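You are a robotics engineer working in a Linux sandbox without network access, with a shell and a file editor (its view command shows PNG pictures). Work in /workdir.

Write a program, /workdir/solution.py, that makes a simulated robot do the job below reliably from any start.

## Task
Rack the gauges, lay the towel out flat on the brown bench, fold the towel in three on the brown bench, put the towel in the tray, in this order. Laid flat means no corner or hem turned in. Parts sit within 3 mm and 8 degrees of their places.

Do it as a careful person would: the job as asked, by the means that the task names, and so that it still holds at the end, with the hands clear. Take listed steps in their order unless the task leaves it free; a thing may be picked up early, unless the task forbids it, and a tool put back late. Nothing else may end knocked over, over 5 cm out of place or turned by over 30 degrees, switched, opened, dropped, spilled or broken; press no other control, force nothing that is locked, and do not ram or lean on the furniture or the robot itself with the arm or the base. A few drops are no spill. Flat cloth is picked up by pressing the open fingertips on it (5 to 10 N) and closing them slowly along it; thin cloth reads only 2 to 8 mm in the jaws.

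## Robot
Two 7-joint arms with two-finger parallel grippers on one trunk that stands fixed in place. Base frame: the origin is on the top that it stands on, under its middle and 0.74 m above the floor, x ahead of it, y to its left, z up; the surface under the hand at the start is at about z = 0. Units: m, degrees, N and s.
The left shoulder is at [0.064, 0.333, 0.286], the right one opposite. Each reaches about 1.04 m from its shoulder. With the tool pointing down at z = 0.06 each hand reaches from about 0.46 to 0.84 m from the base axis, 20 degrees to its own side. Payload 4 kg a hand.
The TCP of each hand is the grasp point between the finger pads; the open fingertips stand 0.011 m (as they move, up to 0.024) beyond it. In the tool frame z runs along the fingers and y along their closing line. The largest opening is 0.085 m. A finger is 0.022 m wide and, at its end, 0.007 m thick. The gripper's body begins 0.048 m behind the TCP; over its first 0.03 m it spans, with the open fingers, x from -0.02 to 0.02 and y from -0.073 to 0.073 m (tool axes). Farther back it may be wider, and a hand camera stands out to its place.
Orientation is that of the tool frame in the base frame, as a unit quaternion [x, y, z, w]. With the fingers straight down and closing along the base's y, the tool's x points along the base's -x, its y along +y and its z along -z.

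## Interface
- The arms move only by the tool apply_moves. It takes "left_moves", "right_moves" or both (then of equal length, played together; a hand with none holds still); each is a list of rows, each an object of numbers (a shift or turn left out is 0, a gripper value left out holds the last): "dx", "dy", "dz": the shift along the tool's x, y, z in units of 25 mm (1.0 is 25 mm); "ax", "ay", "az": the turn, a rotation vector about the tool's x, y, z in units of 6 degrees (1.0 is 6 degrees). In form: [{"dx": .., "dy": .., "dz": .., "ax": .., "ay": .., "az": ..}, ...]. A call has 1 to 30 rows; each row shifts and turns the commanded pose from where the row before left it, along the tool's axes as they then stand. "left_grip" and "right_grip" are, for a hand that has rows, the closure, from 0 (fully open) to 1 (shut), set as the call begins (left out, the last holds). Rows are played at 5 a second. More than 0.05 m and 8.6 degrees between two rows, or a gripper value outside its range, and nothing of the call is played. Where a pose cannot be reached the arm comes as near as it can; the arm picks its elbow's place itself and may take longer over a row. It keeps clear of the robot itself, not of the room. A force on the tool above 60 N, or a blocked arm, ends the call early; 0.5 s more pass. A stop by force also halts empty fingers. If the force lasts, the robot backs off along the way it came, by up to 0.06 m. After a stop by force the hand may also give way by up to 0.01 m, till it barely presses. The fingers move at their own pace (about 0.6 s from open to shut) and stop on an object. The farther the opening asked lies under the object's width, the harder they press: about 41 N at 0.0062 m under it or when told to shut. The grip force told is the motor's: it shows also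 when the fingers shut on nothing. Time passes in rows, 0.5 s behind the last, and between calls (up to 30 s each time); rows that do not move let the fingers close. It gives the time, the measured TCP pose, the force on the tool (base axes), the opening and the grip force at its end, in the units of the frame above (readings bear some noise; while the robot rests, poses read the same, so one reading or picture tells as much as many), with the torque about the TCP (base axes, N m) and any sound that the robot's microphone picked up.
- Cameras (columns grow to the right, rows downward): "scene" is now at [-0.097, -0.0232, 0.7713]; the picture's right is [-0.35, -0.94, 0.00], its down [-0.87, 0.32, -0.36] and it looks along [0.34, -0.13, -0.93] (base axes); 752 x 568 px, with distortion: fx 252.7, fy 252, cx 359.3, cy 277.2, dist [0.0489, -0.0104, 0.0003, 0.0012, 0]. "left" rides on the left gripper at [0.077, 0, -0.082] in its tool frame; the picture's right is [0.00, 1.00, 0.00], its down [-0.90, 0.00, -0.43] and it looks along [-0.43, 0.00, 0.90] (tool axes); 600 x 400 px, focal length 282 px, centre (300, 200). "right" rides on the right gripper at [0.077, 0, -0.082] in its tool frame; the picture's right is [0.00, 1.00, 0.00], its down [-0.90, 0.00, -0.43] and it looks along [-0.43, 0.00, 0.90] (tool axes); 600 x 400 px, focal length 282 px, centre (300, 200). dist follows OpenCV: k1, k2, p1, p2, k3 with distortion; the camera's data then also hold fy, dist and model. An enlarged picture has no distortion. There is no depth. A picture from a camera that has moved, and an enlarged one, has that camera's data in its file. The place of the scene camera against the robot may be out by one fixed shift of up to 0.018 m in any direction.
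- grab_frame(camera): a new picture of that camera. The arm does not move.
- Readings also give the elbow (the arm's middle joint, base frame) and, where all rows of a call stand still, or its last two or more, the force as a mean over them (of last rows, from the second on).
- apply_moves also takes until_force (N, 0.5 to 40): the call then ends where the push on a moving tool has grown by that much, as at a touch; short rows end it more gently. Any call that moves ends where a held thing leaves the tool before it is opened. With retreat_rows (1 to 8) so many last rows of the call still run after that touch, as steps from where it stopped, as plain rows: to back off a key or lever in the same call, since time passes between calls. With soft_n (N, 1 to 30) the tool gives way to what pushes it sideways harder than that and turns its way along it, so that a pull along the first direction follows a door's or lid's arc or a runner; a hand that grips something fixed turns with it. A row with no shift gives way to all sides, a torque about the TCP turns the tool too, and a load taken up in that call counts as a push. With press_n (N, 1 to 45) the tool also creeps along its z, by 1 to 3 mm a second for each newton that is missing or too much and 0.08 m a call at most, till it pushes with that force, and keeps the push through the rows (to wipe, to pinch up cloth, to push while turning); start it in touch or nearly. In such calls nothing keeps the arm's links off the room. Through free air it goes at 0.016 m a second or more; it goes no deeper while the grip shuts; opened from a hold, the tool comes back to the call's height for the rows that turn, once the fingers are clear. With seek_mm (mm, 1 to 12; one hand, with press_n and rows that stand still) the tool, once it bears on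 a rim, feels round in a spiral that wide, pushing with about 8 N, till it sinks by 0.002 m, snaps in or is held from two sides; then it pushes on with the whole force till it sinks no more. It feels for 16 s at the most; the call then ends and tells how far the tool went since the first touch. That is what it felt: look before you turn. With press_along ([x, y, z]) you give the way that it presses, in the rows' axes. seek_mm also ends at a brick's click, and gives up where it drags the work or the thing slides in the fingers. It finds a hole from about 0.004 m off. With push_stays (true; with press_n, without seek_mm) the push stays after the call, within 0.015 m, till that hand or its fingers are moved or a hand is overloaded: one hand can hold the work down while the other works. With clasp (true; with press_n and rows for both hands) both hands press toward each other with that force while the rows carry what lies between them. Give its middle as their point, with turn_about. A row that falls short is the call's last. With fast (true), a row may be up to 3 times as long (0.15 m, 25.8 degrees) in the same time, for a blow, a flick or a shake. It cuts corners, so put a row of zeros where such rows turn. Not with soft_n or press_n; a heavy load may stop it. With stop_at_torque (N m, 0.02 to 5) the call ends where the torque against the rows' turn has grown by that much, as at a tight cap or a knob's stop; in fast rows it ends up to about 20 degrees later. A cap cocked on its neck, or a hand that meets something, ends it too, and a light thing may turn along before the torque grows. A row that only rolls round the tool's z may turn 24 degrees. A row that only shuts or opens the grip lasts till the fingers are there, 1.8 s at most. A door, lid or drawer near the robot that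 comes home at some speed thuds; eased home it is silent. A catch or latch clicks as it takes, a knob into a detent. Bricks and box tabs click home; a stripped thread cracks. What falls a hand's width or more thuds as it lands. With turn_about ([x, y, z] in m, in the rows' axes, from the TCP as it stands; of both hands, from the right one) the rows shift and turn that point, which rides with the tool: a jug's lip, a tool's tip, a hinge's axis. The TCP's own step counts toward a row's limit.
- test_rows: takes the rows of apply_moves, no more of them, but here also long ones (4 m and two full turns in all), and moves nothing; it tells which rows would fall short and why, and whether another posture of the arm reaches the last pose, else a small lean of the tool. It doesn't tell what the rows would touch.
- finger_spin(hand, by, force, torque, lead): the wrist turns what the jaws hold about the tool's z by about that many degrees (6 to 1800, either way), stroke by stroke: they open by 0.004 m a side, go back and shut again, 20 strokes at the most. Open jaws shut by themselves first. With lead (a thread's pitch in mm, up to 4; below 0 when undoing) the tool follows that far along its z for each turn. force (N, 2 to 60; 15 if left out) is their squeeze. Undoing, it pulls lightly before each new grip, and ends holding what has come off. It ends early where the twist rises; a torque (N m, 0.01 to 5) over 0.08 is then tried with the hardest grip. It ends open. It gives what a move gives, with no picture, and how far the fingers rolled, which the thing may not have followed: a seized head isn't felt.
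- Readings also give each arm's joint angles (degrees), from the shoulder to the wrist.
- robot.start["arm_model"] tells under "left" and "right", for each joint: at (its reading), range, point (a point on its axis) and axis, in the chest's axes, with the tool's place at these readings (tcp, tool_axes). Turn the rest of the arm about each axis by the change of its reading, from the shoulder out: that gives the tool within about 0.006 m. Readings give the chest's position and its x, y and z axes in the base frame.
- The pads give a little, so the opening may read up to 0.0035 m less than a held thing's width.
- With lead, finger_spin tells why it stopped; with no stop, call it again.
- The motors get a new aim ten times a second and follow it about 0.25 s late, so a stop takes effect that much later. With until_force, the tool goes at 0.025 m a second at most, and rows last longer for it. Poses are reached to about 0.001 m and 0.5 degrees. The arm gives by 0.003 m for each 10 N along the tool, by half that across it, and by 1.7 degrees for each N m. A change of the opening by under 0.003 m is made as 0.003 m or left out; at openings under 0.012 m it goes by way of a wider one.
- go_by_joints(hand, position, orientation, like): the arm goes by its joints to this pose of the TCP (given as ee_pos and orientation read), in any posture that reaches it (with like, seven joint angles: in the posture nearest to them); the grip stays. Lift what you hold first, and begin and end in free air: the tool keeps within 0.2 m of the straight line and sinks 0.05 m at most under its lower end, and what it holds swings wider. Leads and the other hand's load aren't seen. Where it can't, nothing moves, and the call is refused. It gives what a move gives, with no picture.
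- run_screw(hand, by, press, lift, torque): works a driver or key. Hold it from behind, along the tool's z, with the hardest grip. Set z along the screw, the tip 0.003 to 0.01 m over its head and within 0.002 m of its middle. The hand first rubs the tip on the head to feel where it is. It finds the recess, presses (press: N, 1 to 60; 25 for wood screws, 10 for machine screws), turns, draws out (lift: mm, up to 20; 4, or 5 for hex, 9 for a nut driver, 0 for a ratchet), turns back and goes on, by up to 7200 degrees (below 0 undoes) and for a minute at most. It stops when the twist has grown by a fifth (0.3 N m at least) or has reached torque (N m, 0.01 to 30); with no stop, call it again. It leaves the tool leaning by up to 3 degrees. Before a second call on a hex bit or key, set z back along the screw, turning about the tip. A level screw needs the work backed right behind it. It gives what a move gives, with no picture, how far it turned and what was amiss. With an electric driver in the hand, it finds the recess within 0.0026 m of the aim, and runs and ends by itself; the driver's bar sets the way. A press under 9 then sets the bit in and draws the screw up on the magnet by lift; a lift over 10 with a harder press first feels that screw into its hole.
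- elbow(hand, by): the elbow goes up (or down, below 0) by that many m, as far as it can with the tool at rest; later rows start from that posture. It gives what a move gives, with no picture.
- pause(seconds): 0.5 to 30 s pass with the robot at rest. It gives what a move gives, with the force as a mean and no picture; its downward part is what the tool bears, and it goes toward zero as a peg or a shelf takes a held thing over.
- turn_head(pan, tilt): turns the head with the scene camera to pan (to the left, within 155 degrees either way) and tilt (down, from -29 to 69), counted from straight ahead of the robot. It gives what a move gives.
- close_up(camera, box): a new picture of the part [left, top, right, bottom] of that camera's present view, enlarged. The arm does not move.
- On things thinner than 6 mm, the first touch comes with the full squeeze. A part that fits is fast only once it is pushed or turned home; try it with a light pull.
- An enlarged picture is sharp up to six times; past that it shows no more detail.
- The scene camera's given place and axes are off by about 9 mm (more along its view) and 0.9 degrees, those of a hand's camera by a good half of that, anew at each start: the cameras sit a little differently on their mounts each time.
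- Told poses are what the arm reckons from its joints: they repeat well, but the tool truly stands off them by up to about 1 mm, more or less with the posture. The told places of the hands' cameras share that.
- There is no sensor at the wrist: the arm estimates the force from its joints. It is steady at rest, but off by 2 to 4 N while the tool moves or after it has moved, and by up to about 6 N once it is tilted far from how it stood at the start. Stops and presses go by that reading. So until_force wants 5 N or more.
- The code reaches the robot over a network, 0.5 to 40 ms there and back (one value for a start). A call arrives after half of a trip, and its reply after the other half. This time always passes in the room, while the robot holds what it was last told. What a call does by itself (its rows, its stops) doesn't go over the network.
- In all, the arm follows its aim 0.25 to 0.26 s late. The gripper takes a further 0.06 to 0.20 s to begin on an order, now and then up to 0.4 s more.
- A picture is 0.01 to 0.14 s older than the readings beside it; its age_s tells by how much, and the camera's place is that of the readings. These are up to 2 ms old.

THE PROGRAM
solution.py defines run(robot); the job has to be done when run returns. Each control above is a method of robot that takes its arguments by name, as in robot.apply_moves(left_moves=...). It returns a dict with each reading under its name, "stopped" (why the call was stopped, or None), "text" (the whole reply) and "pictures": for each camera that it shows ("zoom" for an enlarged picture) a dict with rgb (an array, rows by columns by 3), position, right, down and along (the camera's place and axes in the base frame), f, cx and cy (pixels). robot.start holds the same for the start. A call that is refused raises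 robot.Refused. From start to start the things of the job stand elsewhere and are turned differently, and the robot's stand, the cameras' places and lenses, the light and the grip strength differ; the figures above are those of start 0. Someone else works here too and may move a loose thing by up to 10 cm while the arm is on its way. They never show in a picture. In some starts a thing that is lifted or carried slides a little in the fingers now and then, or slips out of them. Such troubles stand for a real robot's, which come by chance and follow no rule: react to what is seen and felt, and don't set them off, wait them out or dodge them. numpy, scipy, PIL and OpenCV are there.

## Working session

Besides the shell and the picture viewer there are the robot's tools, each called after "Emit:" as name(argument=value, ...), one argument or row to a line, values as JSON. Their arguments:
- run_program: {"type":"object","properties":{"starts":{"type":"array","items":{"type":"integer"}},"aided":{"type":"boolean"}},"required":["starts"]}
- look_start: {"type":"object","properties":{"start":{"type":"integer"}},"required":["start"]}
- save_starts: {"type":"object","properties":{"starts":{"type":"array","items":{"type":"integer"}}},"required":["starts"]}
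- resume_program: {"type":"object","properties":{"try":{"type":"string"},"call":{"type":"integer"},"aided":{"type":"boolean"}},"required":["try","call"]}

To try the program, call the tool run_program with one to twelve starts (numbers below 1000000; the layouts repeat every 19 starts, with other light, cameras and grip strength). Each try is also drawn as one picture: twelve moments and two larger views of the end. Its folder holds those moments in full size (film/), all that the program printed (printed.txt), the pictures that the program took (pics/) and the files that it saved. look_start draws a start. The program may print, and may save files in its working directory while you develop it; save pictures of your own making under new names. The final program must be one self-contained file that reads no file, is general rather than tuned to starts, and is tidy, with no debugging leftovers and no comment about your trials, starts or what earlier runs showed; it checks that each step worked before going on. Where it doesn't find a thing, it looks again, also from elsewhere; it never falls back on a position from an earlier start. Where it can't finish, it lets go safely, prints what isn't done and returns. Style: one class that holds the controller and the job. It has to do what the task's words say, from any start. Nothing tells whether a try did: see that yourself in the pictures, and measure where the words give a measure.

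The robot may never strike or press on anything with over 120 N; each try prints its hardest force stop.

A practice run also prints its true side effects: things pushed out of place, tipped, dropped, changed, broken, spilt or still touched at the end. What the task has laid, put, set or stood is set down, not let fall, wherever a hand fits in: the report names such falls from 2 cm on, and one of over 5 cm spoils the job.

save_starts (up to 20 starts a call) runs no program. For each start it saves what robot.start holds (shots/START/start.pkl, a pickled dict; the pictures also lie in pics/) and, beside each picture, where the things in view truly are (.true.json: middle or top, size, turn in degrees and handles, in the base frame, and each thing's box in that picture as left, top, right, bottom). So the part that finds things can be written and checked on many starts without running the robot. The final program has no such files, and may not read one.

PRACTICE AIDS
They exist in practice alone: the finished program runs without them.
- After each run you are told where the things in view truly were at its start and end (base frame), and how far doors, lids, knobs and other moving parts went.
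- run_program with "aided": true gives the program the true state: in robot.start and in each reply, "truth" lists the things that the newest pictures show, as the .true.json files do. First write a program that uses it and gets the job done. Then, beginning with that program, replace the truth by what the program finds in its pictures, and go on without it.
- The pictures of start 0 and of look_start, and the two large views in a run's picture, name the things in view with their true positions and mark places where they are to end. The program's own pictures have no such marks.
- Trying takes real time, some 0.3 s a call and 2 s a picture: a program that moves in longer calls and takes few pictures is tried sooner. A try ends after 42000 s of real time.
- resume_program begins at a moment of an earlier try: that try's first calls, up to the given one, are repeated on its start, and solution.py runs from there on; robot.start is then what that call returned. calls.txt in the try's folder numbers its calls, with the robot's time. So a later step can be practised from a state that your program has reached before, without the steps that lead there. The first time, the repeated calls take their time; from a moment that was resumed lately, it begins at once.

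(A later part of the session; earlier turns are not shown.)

View /workdir/v/sc0.png

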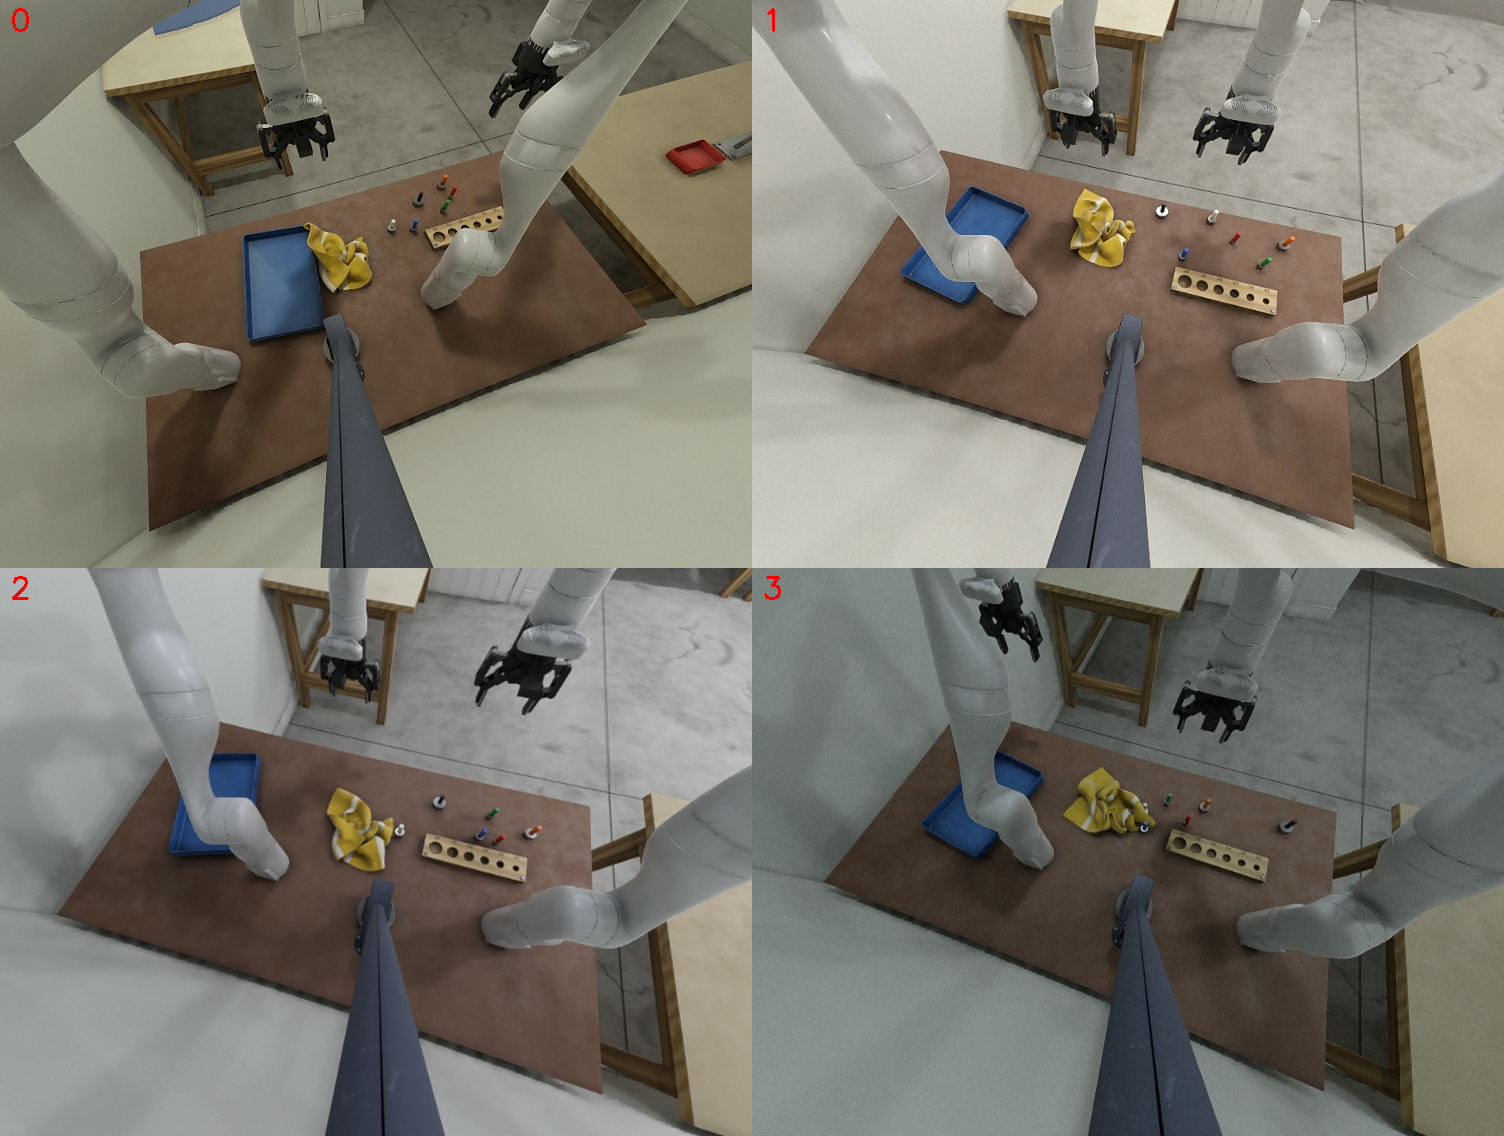

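View /workdir/v/sc4.png

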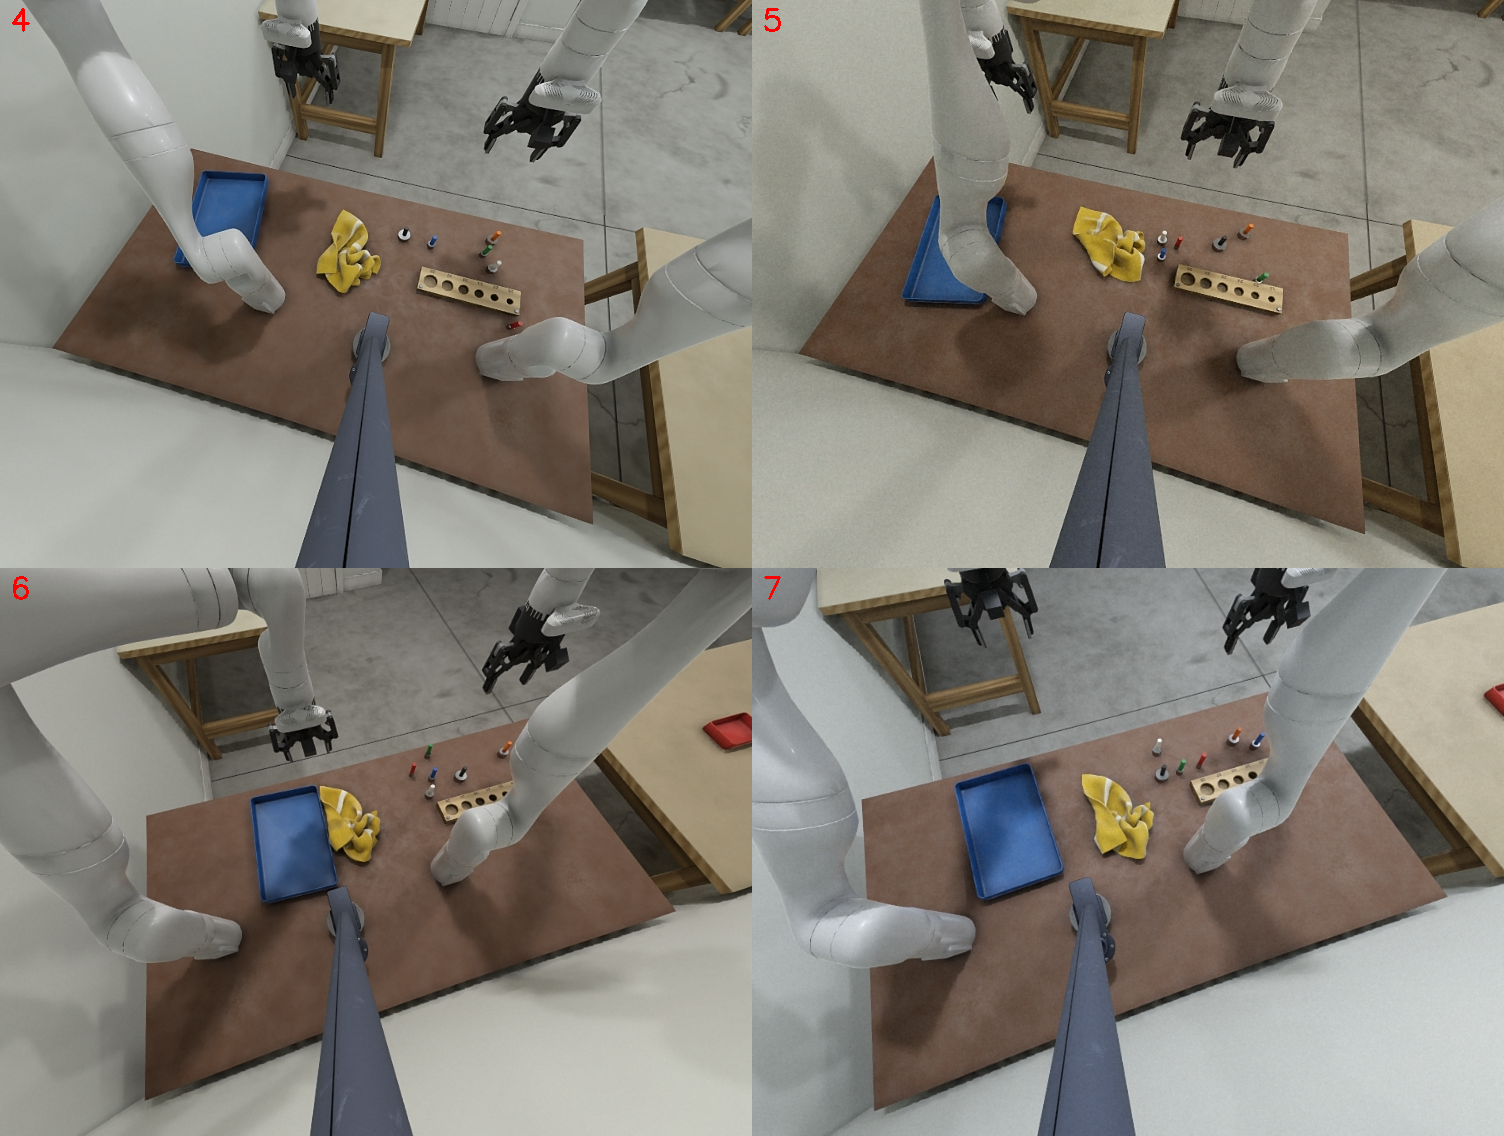

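View /workdir/v/sc8.png

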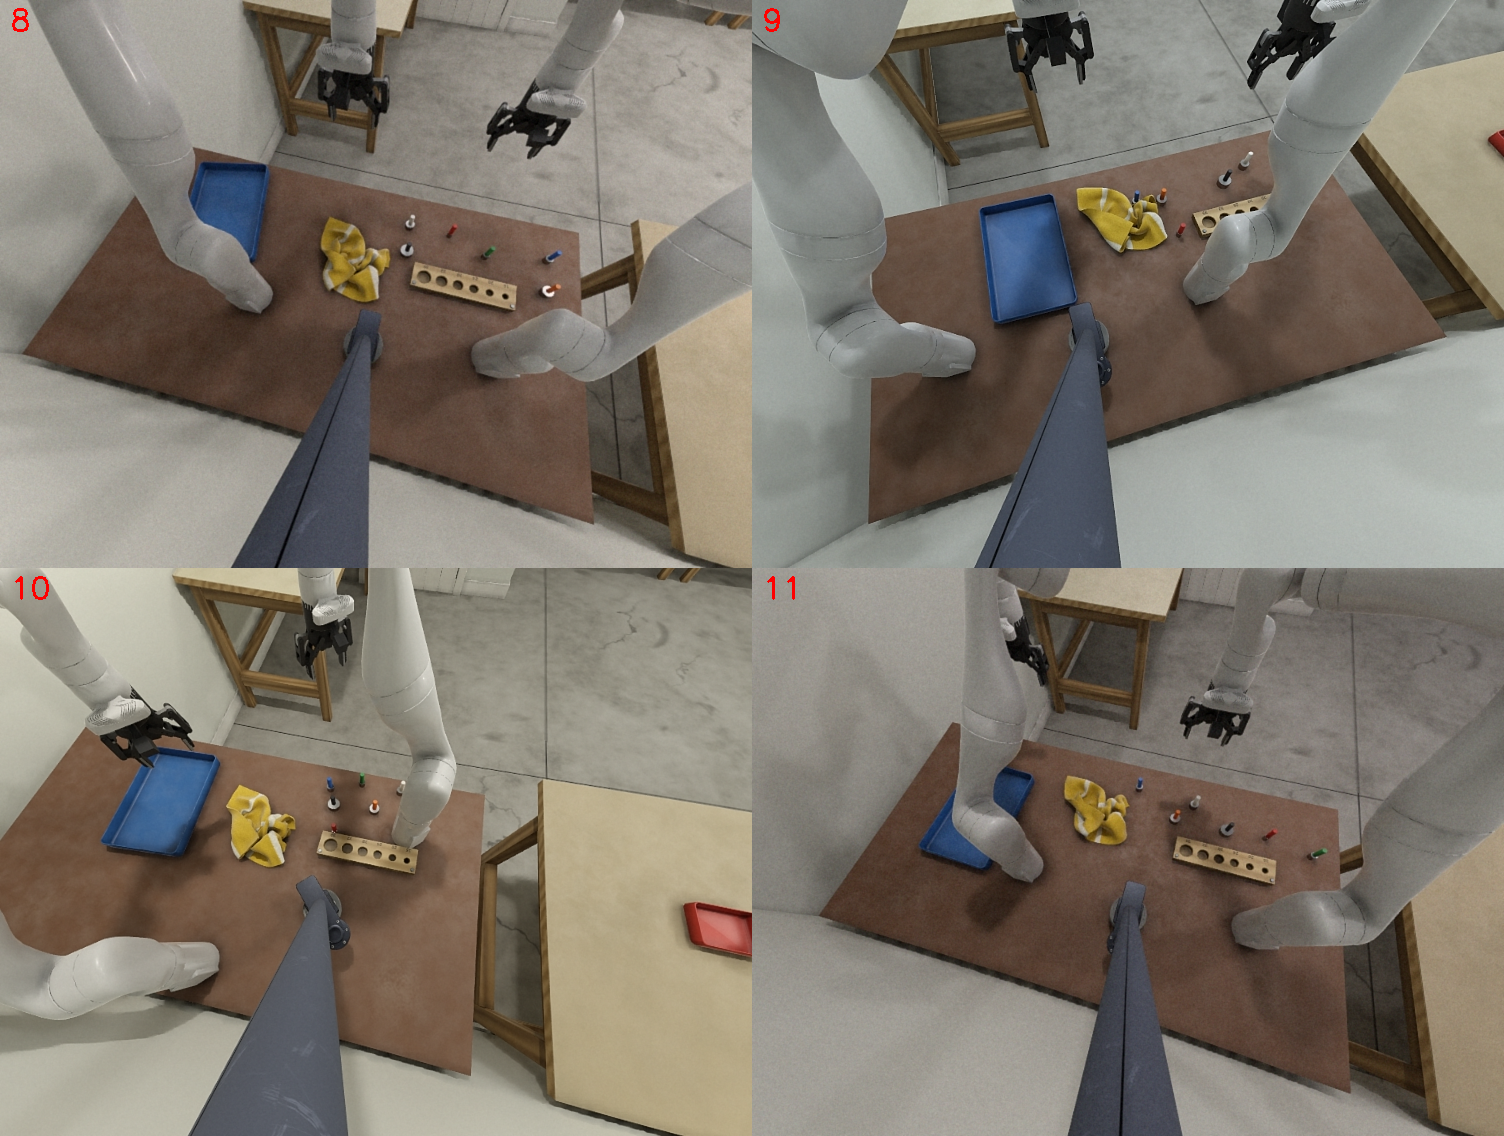

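View /workdir/v/sc12.png

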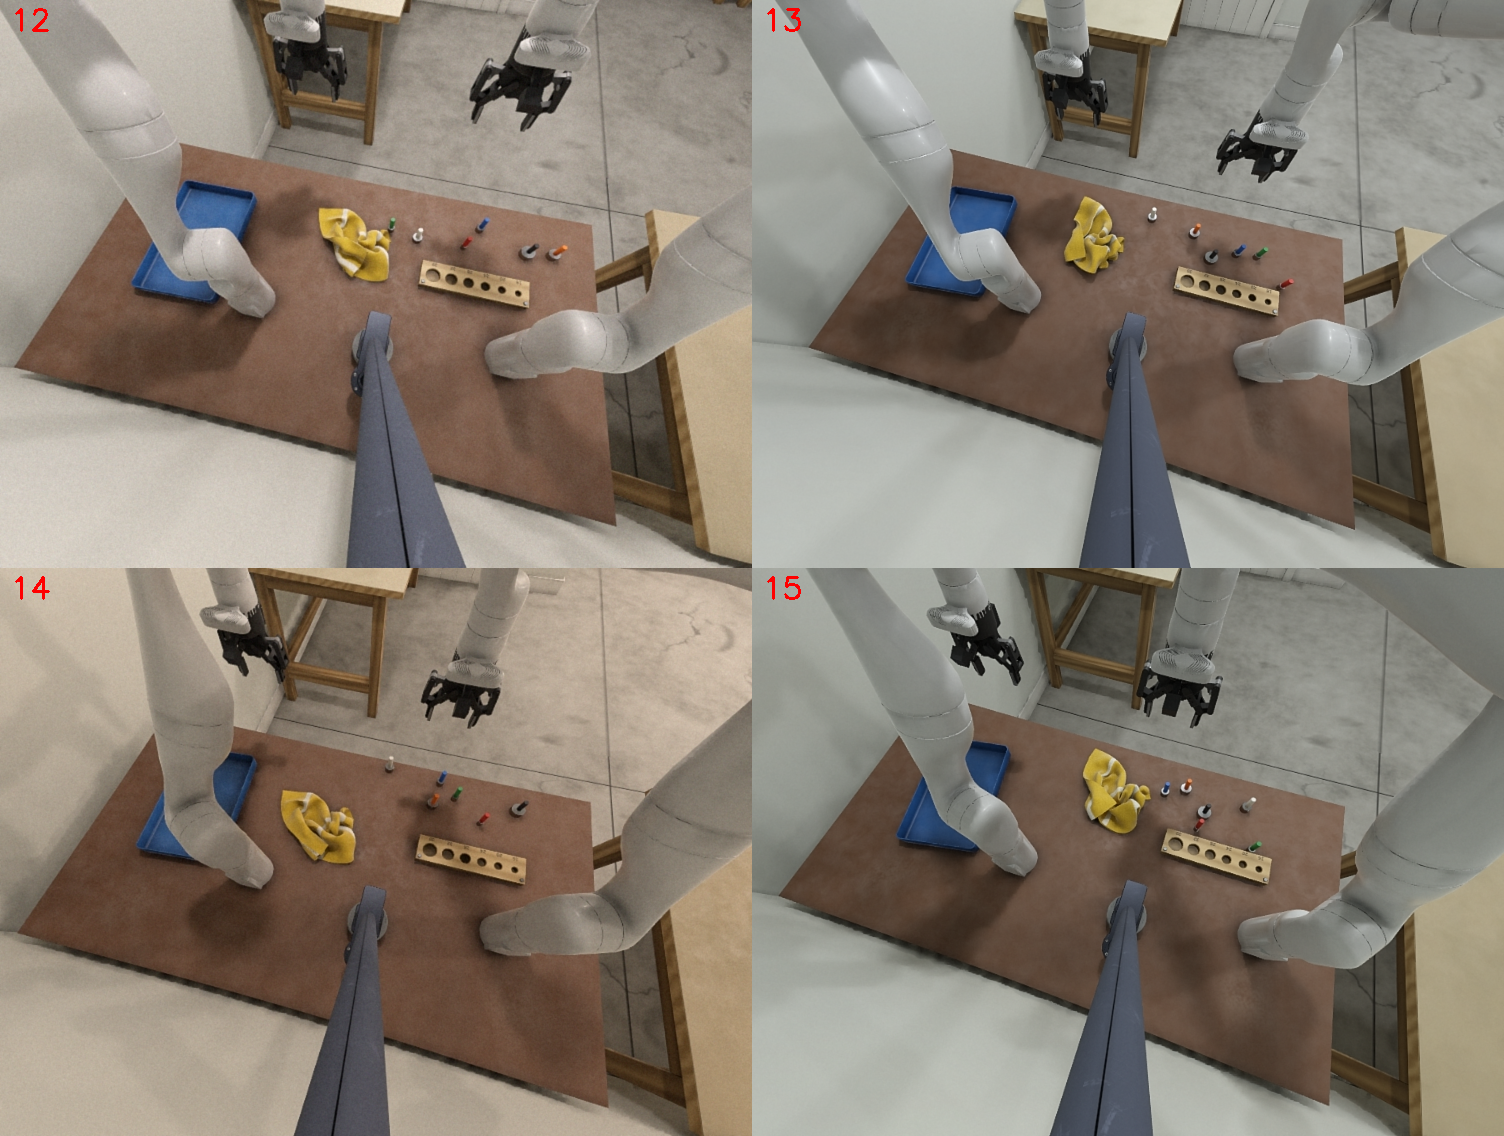

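View /workdir/v/sc16.png

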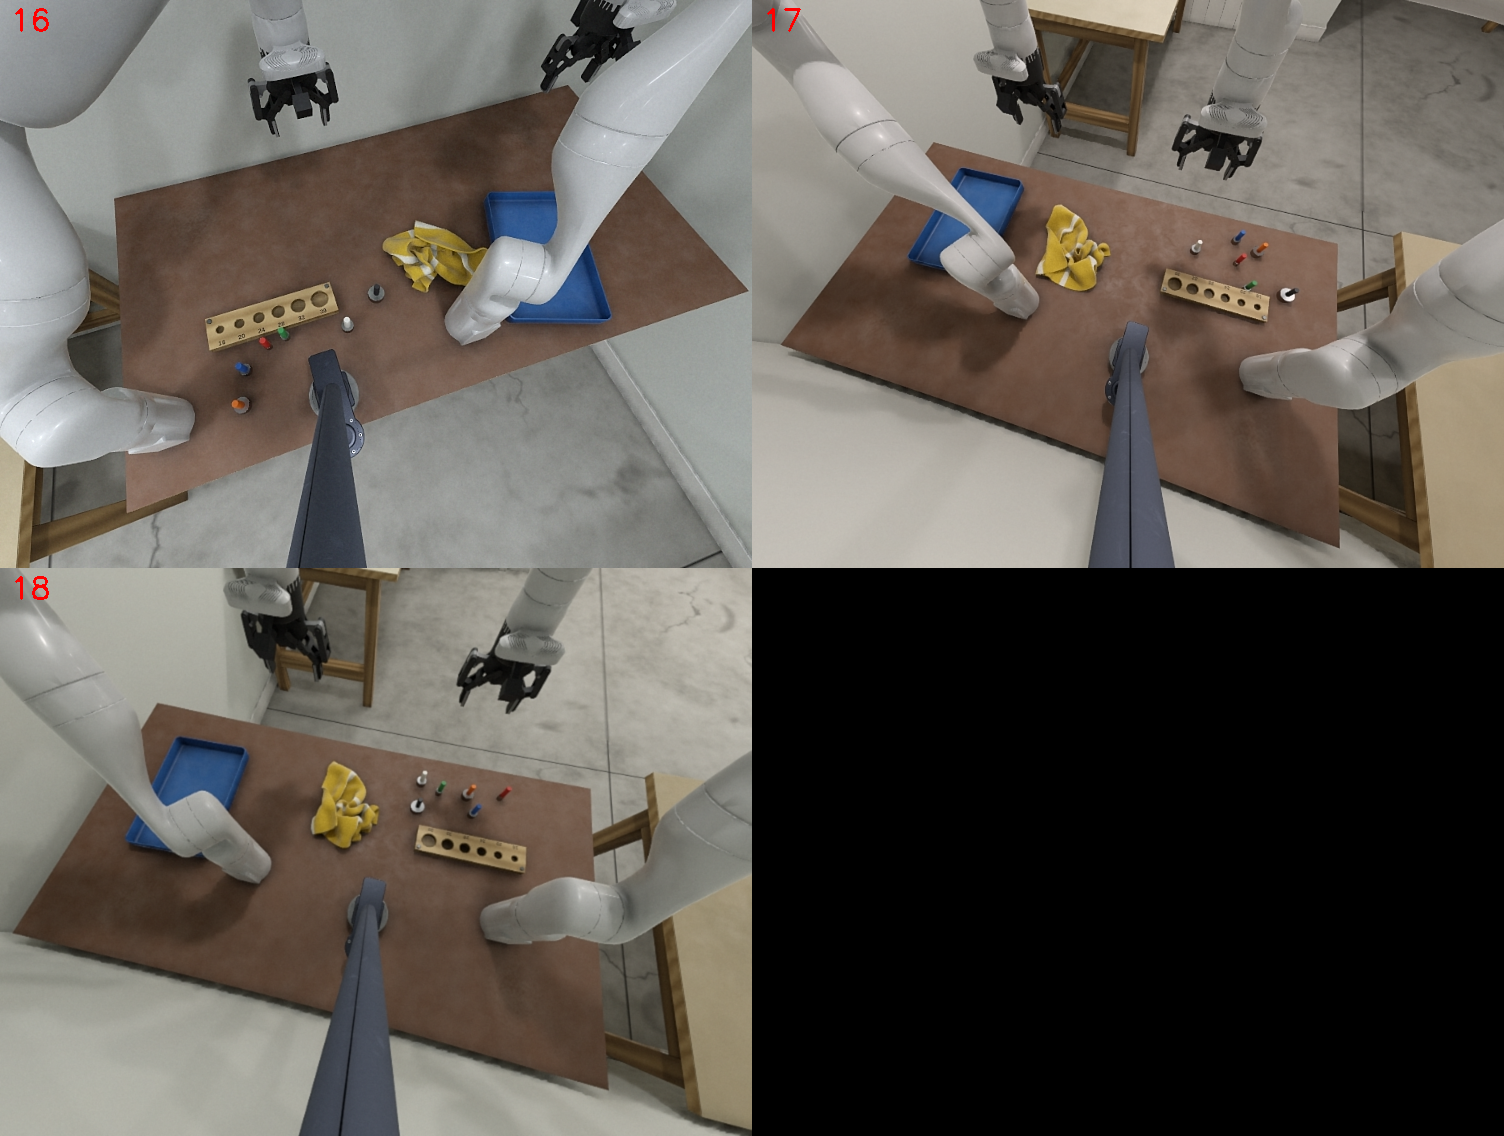

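```bash
cd /workdir; cat > solution.py <<'EOF'
import time, pickle, numpy as np
def run(robot):
    print([a for a in dir(robot) if not a.startswith('_')])
    print(robot.start.get('truth'))
    t=time.time()
    r=robot.close_up(camera='scene', box=[410,250,540,340])
    print(time.time()-t, r['text'], {k:{a:(b if a!='rgb' else b.shape) for a,b in p.items()} for k,p in r['pictures'].items()})
    r=robot.close_up(camera='scene', box=[300,170,430,280])
    r=robot.close_up(camera='scene', box=[320,290,440,410])
    t=time.time()
    r=robot.apply_moves(right_moves=[{'dx':0.5,'dy':-0.5,'dz':0.4}]*10)
    print(time.time()-t, r['text'], list(r['pictures']), list(r))
    r=robot.grab_frame(camera='right')
    print(r['text'], r.get('truth'))
    r=robot.close_up(camera='right', box=[200,0,500,200])
    r=robot.test_rows(right_moves=[{'dx':4},{'dx':4},{'dx':4},{'dz':4}])
    print(r)
EOF
```

```text
(no output)
```

Emit:
run_program(
  starts=[1],
  aided=true,
)

```text
start 1: the program ran to its end; ended at 3 s after 7 calls; force stops 0; side effects: none; picture: runs/002_start1/film.png
truly, at the start (base frame, m): red plug gauge middle [0.412, -0.247, 0.03], turned -120.0 degrees; green plug gauge middle [0.349, -0.336, 0.03], turned 67.0 degrees; blue plug gauge middle [0.317, -0.104, 0.03], turned -162.0 degrees; white plug gauge middle [0.472, -0.171, 0.03], turned -97.0 degrees; orange plug gauge middle [0.434, -0.394, 0.03], turned -122.0 degrees; black plug gauge middle [0.46, -0.01, 0.03], turned -155.0 degrees; towel middle [0.335, 0.159, 0.019], its own corners [[0.37, 0.056, 0.003], [0.289, 0.147, 0.003], [0.303, 0.153, 0.061], [0.491, 0.269, 0.005]], 33% lying open; brown bench top [0.145, 0.13, 0.0], turned 90.0 degrees
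truly, at the end (base frame, m): red plug gauge middle [0.412, -0.247, 0.03], turned -120.0 degrees; green plug gauge middle [0.349, -0.336, 0.03], turned 67.0 degrees; blue plug gauge middle [0.317, -0.104, 0.03], turned -162.0 degrees; white plug gauge middle [0.472, -0.171, 0.03], turned -97.0 degrees; orange plug gauge middle [0.434, -0.394, 0.03], turned -122.0 degrees; black plug gauge middle [0.46, -0.01, 0.03], turned -155.0 degrees; towel middle [0.335, 0.159, 0.019], its own corners [[0.37, 0.056, 0.003], [0.289, 0.147, 0.003], [0.303, 0.153, 0.061], [0.491, 0.269, 0.005]], 33% lying open; brown bench top [0.145, 0.13, 0.0], turned 90.0 degrees
': [0.0, 0.06]}, {'name': 'orange plug gauge', 'centre': [0.434, -0.394, 0.03], 'size': [0.032, 0.032, 0.06], 'yaw': -122.0, 'tilt': 0, 'foot_top_z': [0.0, 0.06]}, {'name': 'black plug gauge', 'centre': [0.46, -0.01, 0.03], 'size': [0.039, 0.039, 0.06], 'yaw': -155.0, 'tilt': 0, 'foot_top_z': [0.0, 0.06]}, {'name': 'towel', 'centre': [0.335, 0.159, 0.019], 'corners': [[0.491, 0.269, 0.005], [0.244, 0.233, 0.032], [0.231, 0.095, 0.009], [0.39, 0.071, 0.014]], 'top_z': 0.061, 'own_corners': [[0.37, 0.056, 0.003], [0.289, 0.147, 0.003], [0.303, 0.153, 0.061], [0.491, 0.269, 0.005]], 'lies_open': 0.33}, {'name': 'brown bench', 'top': [0.145, 0.13, 0.0], 'size': [1.38, 0.73], 'yaw': 90.0}]
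{'stopped': None, 'text': "right hand would fall short: row 3, 4 (row 3: the arm would meet the robot's body; short by 0.096 m and 0.0 degrees; no clear posture reaches the last pose from here; it does with the tool turned by [-30.0, 0.0, 0.0] degrees about the base axes)", 'right hand would fall short': "row 3, 4 (row 3: the arm would meet the robot's body; short by 0.096 m and 0.0 degrees; no clear posture reaches the last pose from here; it does with the tool turned by [-30.0, 0.0, 0.0] degrees about the base axes)", 'truth': [{'name': 'red plug gauge', 'centre': [0.412, -0.247, 0.03], 'size': [0.016, 0.016, 0.06], 'yaw': -120.0, 'tilt': 0, 'foot_top_z': [0.0, 0.06]}, {'name': 'green plug gauge', 'centre': [0.349, -0.336, 0.03], 'size': [0.02, 0.02, 0.06], 'yaw': 67.0, 'tilt': 0, 'foot_top_z': [0.0, 0.06]}, {'name': 'blue plug gauge', 'centre': [0.317, -0.104, 0.03], 'size': [0.024, 0.024, 0.06], 'yaw': -162.0, 'tilt': 0, 'foot_top_z': [0.0, 0.06]}, {'name': 'white plug gauge', 'centre': [0.472, -0.171, 0.03], 'size': [0.028, 0.028, 0.06], 'yaw': -97.0, 'tilt': 0, 'foot_top_z': [0.0, 0.06]}, {'name': 'orange plug gauge', 'centre': [0.434, -0.394, 0.03], 'size': [0.032, 0.032, 0.06], 'yaw': -122.0, 'tilt': 0, 'foot_top_z': [0.0, 0.06]}, {'name': 'black plug gauge', 'centre': [0.46, -0.01, 0.03], 'size': [0.039, 0.039, 0.06], 'yaw': -155.0, 'tilt': 0, 'foot_top_z': [0.0, 0.06]}, {'name': 'towel', 'centre': [0.335, 0.159, 0.019], 'corners': [[0.491, 0.269, 0.005], [0.244, 0.233, 0.032], [0.231, 0.095, 0.009], [0.39, 0.071, 0.014]], 'top_z': 0.061, 'own_corners': [[0.37, 0.056, 0.003], [0.289, 0.147, 0.003], [0.303, 0.153, 0.061], [0.491, 0.269, 0.005]], 'lies_open': 0.33}, {'name': 'brown bench', 'top': [0.145, 0.13, 0.0], 'size': [1.38, 0.73], 'yaw': 90.0}], 'pictures':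 {}}
```

```bash
cd /workdir; ls -R runs | head -50; cut -c1-900 runs/002_start1/printed.txt | grep -v "^\[{'name"; cat runs/002_start1/calls.txt
```

```text
runs:
002_start1

runs/002_start1:
calls.txt
film
film.png
pics
printed.txt
solution.py

runs/002_start1/film:
00_0s.png
01_0s.png
02_0s.png
03_0s.png
04_0s.png
05_0s.png
06_3s.png
07_3s.png
08_3s.png
09_3s.png
10_3s.png
11_3s.png

runs/002_start1/pics:
000_left.json
000_left.png
000_right.json
000_right.png
000_scene.json
000_scene.png
001_zoom.json
001_zoom.png
002_zoom.json
002_zoom.png
003_zoom.json
003_zoom.png
005_right.json
005_right.png
006_zoom.json
006_zoom.png
['Refused', 'start']
1.496096134185791 5.95 times; it has an f, cx and cy of its own {'zoom': {'position': array([-0.0953,  0.0175,  0.7713]), 'right': array([ 0.2612, -0.9653,  0.    ]), 'down': array([-0.8997, -0.2434, -0.3624]), 'along': array([ 0.3498,  0.0946, -0.932 ]), 'f': 1599.6, 'cx': -299.8, 'cy': 178.0, 'age_s': 0.04, 'rgb': (567, 752, 3)}}
4.505763292312622 time_s: 2.7
left_ee_pos: [0.4087, 0.2114, 0.2742]
left_orientation: [0.0, 1.0, 0.0, 0.001]
left_contact_force: [0.1, 0.0, 0.1]
left_moment: [-0.02, 0.04, -0.03]
left_width: 0.0851
left_grasp_force: 0.1
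left_joint angles: [-15.5, 14.6, -42.6, 100.2, 10.6, 69.1, 150.1]
left_elbow: [0.156, 0.364, 0.6939]
right_ee_pos: [0.3231, -0.2259, 0.1868]
right_orientation: [0.002, 1.0, 0.001, 0.0]
right_contact_force: [-0.7, -0.5, 0.7]
right_moment: [0.19, 0.03, -0.08]
right_width: 0.0851
right_grasp_force: 0.0
right_joint angles: [-6.1, 8.2, -30.3, 124.1, 5.3, 48.8, 152.4]
right_elbow: [0.116, -0.342, 0.703]
right joints allow a turn about the tool's z of: [330.0, -110.0]
chest position: [-0.0001, 0.0, 0.2856]
chest axes: [[1.0, 0.0, 0.0], [0.0, 1.0, 0.0], [0.0, 0.0, 1.0]]
head pan, tilt: [15.1, 68.8] [] ['stopped', 'text', 'time_s', 'left_ee_pos', 'left_orientation', 'left_contact_force', 'left_moment', 'left_width', 'left_grasp_force', 'left_joint angles', 'left_elbow', 'right_ee_pos', 'right_orientation', 'right_contact_force', 'right_moment', 'right_width', 'right_grasp_force', 'right_joint angles', 'right_elbow', "right joints allow a turn about the tool's z of", 'chest position', 'chest axes', 'head pan, tilt', 'truth', 'pictures']
taken [{'name': 'red plug gauge', 'centre': [0.412, -0.247, 0.03], 'size': [0.016, 0.016, 0.06], 'yaw': -120.0, 'tilt': 0, 'foot_top_z': [0.0, 0.06]}, {'name': 'green plug gauge', 'centre': [0.349, -0.336, 0.03], 'size': [0.02, 0.02, 0.06], 'yaw': 67.0, 'tilt': 0, 'foot_top_z': [0.0, 0.06]}, {'name': 'blue plug gauge', 'centre': [0.317, -0.104, 0.03], 'size': [0.024, 0.024, 0.06], 'yaw': -162.0, 'tilt': 0, 'foot_top_z': [0.0, 0.06]}, {'name': 'white plug gauge', 'centre': [0.472, -0.171, 0.03], 'size': [0.028, 0.028, 0.06], 'yaw': -97.0, 'tilt': 0, 'foot_top_z': [0.0, 0.06]}, {'name': 'orange plug gauge', 'centre': [0.434, -0.394, 0.03], 'size': [0.032, 0.032, 0.06], 'yaw': -122.0, 'tilt': 0, 'foot_top_z': [0.0, 0.06]}, {'name': 'black plug gauge',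 'centre': [0.46, -0.01, 0.03], 'size': [0.039, 0.039, 0.06], 'yaw': -155.0, 'tilt': 0, 'foot_top_z': [0.0, 0.06]}, {'name': 'towel', 'centre'
{'stopped': None, 'text': "right hand would fall short: row 3, 4 (row 3: the arm would meet the robot's body; short by 0.096 m and 0.0 degrees; no clear posture reaches the last pose from here; it does with the tool turned by [-30.0, 0.0, 0.0] degrees about the base axes)", 'right hand would fall short': "row 3, 4 (row 3: the arm would meet the robot's body; short by 0.096 m and 0.0 degrees; no clear posture reaches the last pose from here; it does with the tool turned by [-30.0, 0.0, 0.0] degrees about the base axes)", 'truth': [{'name': 'red plug gauge', 'centre': [0.412, -0.247, 0.03], 'size': [0.016, 0.016, 0.06], 'yaw': -120.0, 'tilt': 0, 'foot_top_z': [0.0, 0.06]}, {'name': 'green plug gauge', 'centre': [0.349, -0.336, 0.03], 'size': [0.02, 0.02, 0.06], 'yaw': 67.0, 'tilt': 0, 'foot_top_z': [0.0, 0.06]}, {'name': 'blue plug gauge', 'centre': [0.317, -0.104, 0.03], 'size': [0.024, 0
1 0.1 s close_up
2 0.1 s close_up
3 0.2 s close_up
4 2.7 s apply_moves
5 2.7 s grab_frame
6 2.8 s close_up
7 2.8 s test_rows
```

```bash
cd /workdir; cat > mont.py <<'EOF'
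import sys,cv2,numpy as np
# mont.py out cols width files...
out=sys.argv[1]; cols=int(sys.argv[2]); w=int(sys.argv[3]); fs=sys.argv[4:]
ims=[]
for f in fs:
    im=cv2.imread(f)
    im=cv2.resize(im,(w,int(im.shape[0]*w/im.shape[1])),interpolation=cv2.INTER_AREA)
    cv2.putText(im,f.split('/')[-1][:-4],(4,14),0,0.45,(0,255,255),1)
    ims.append(im)
rows=[]
for i in range(0,len(ims),cols):
    r=ims[i:i+cols]; h=max(x.shape[0] for x in r)
    r=[np.pad(x,((0,h-x.shape[0]),(0,0),(0,0))) for x in r]
    while len(r)<cols: r.append(np.zeros_like(r[0]))
    rows.append(np.hstack(r))
cv2.imwrite(out,np.vstack(rows))
EOF
python3 mont.py v/a.png 2 752 runs/002_start1/pics/00[1236]_zoom.png runs/002_start1/pics/005_right.png; cat runs/002_start1/pics/001_zoom.json
```

```text
{"position": [-0.0953, 0.0175, 0.7713], "right": [0.2612, -0.9653, 0.0], "down": [-0.8997, -0.2434, -0.3624], "along": [0.3498, 0.0946, -0.932], "f": 1599.6, "cx": -299.8, "cy": 178.0, "age_s": 0.04}
```

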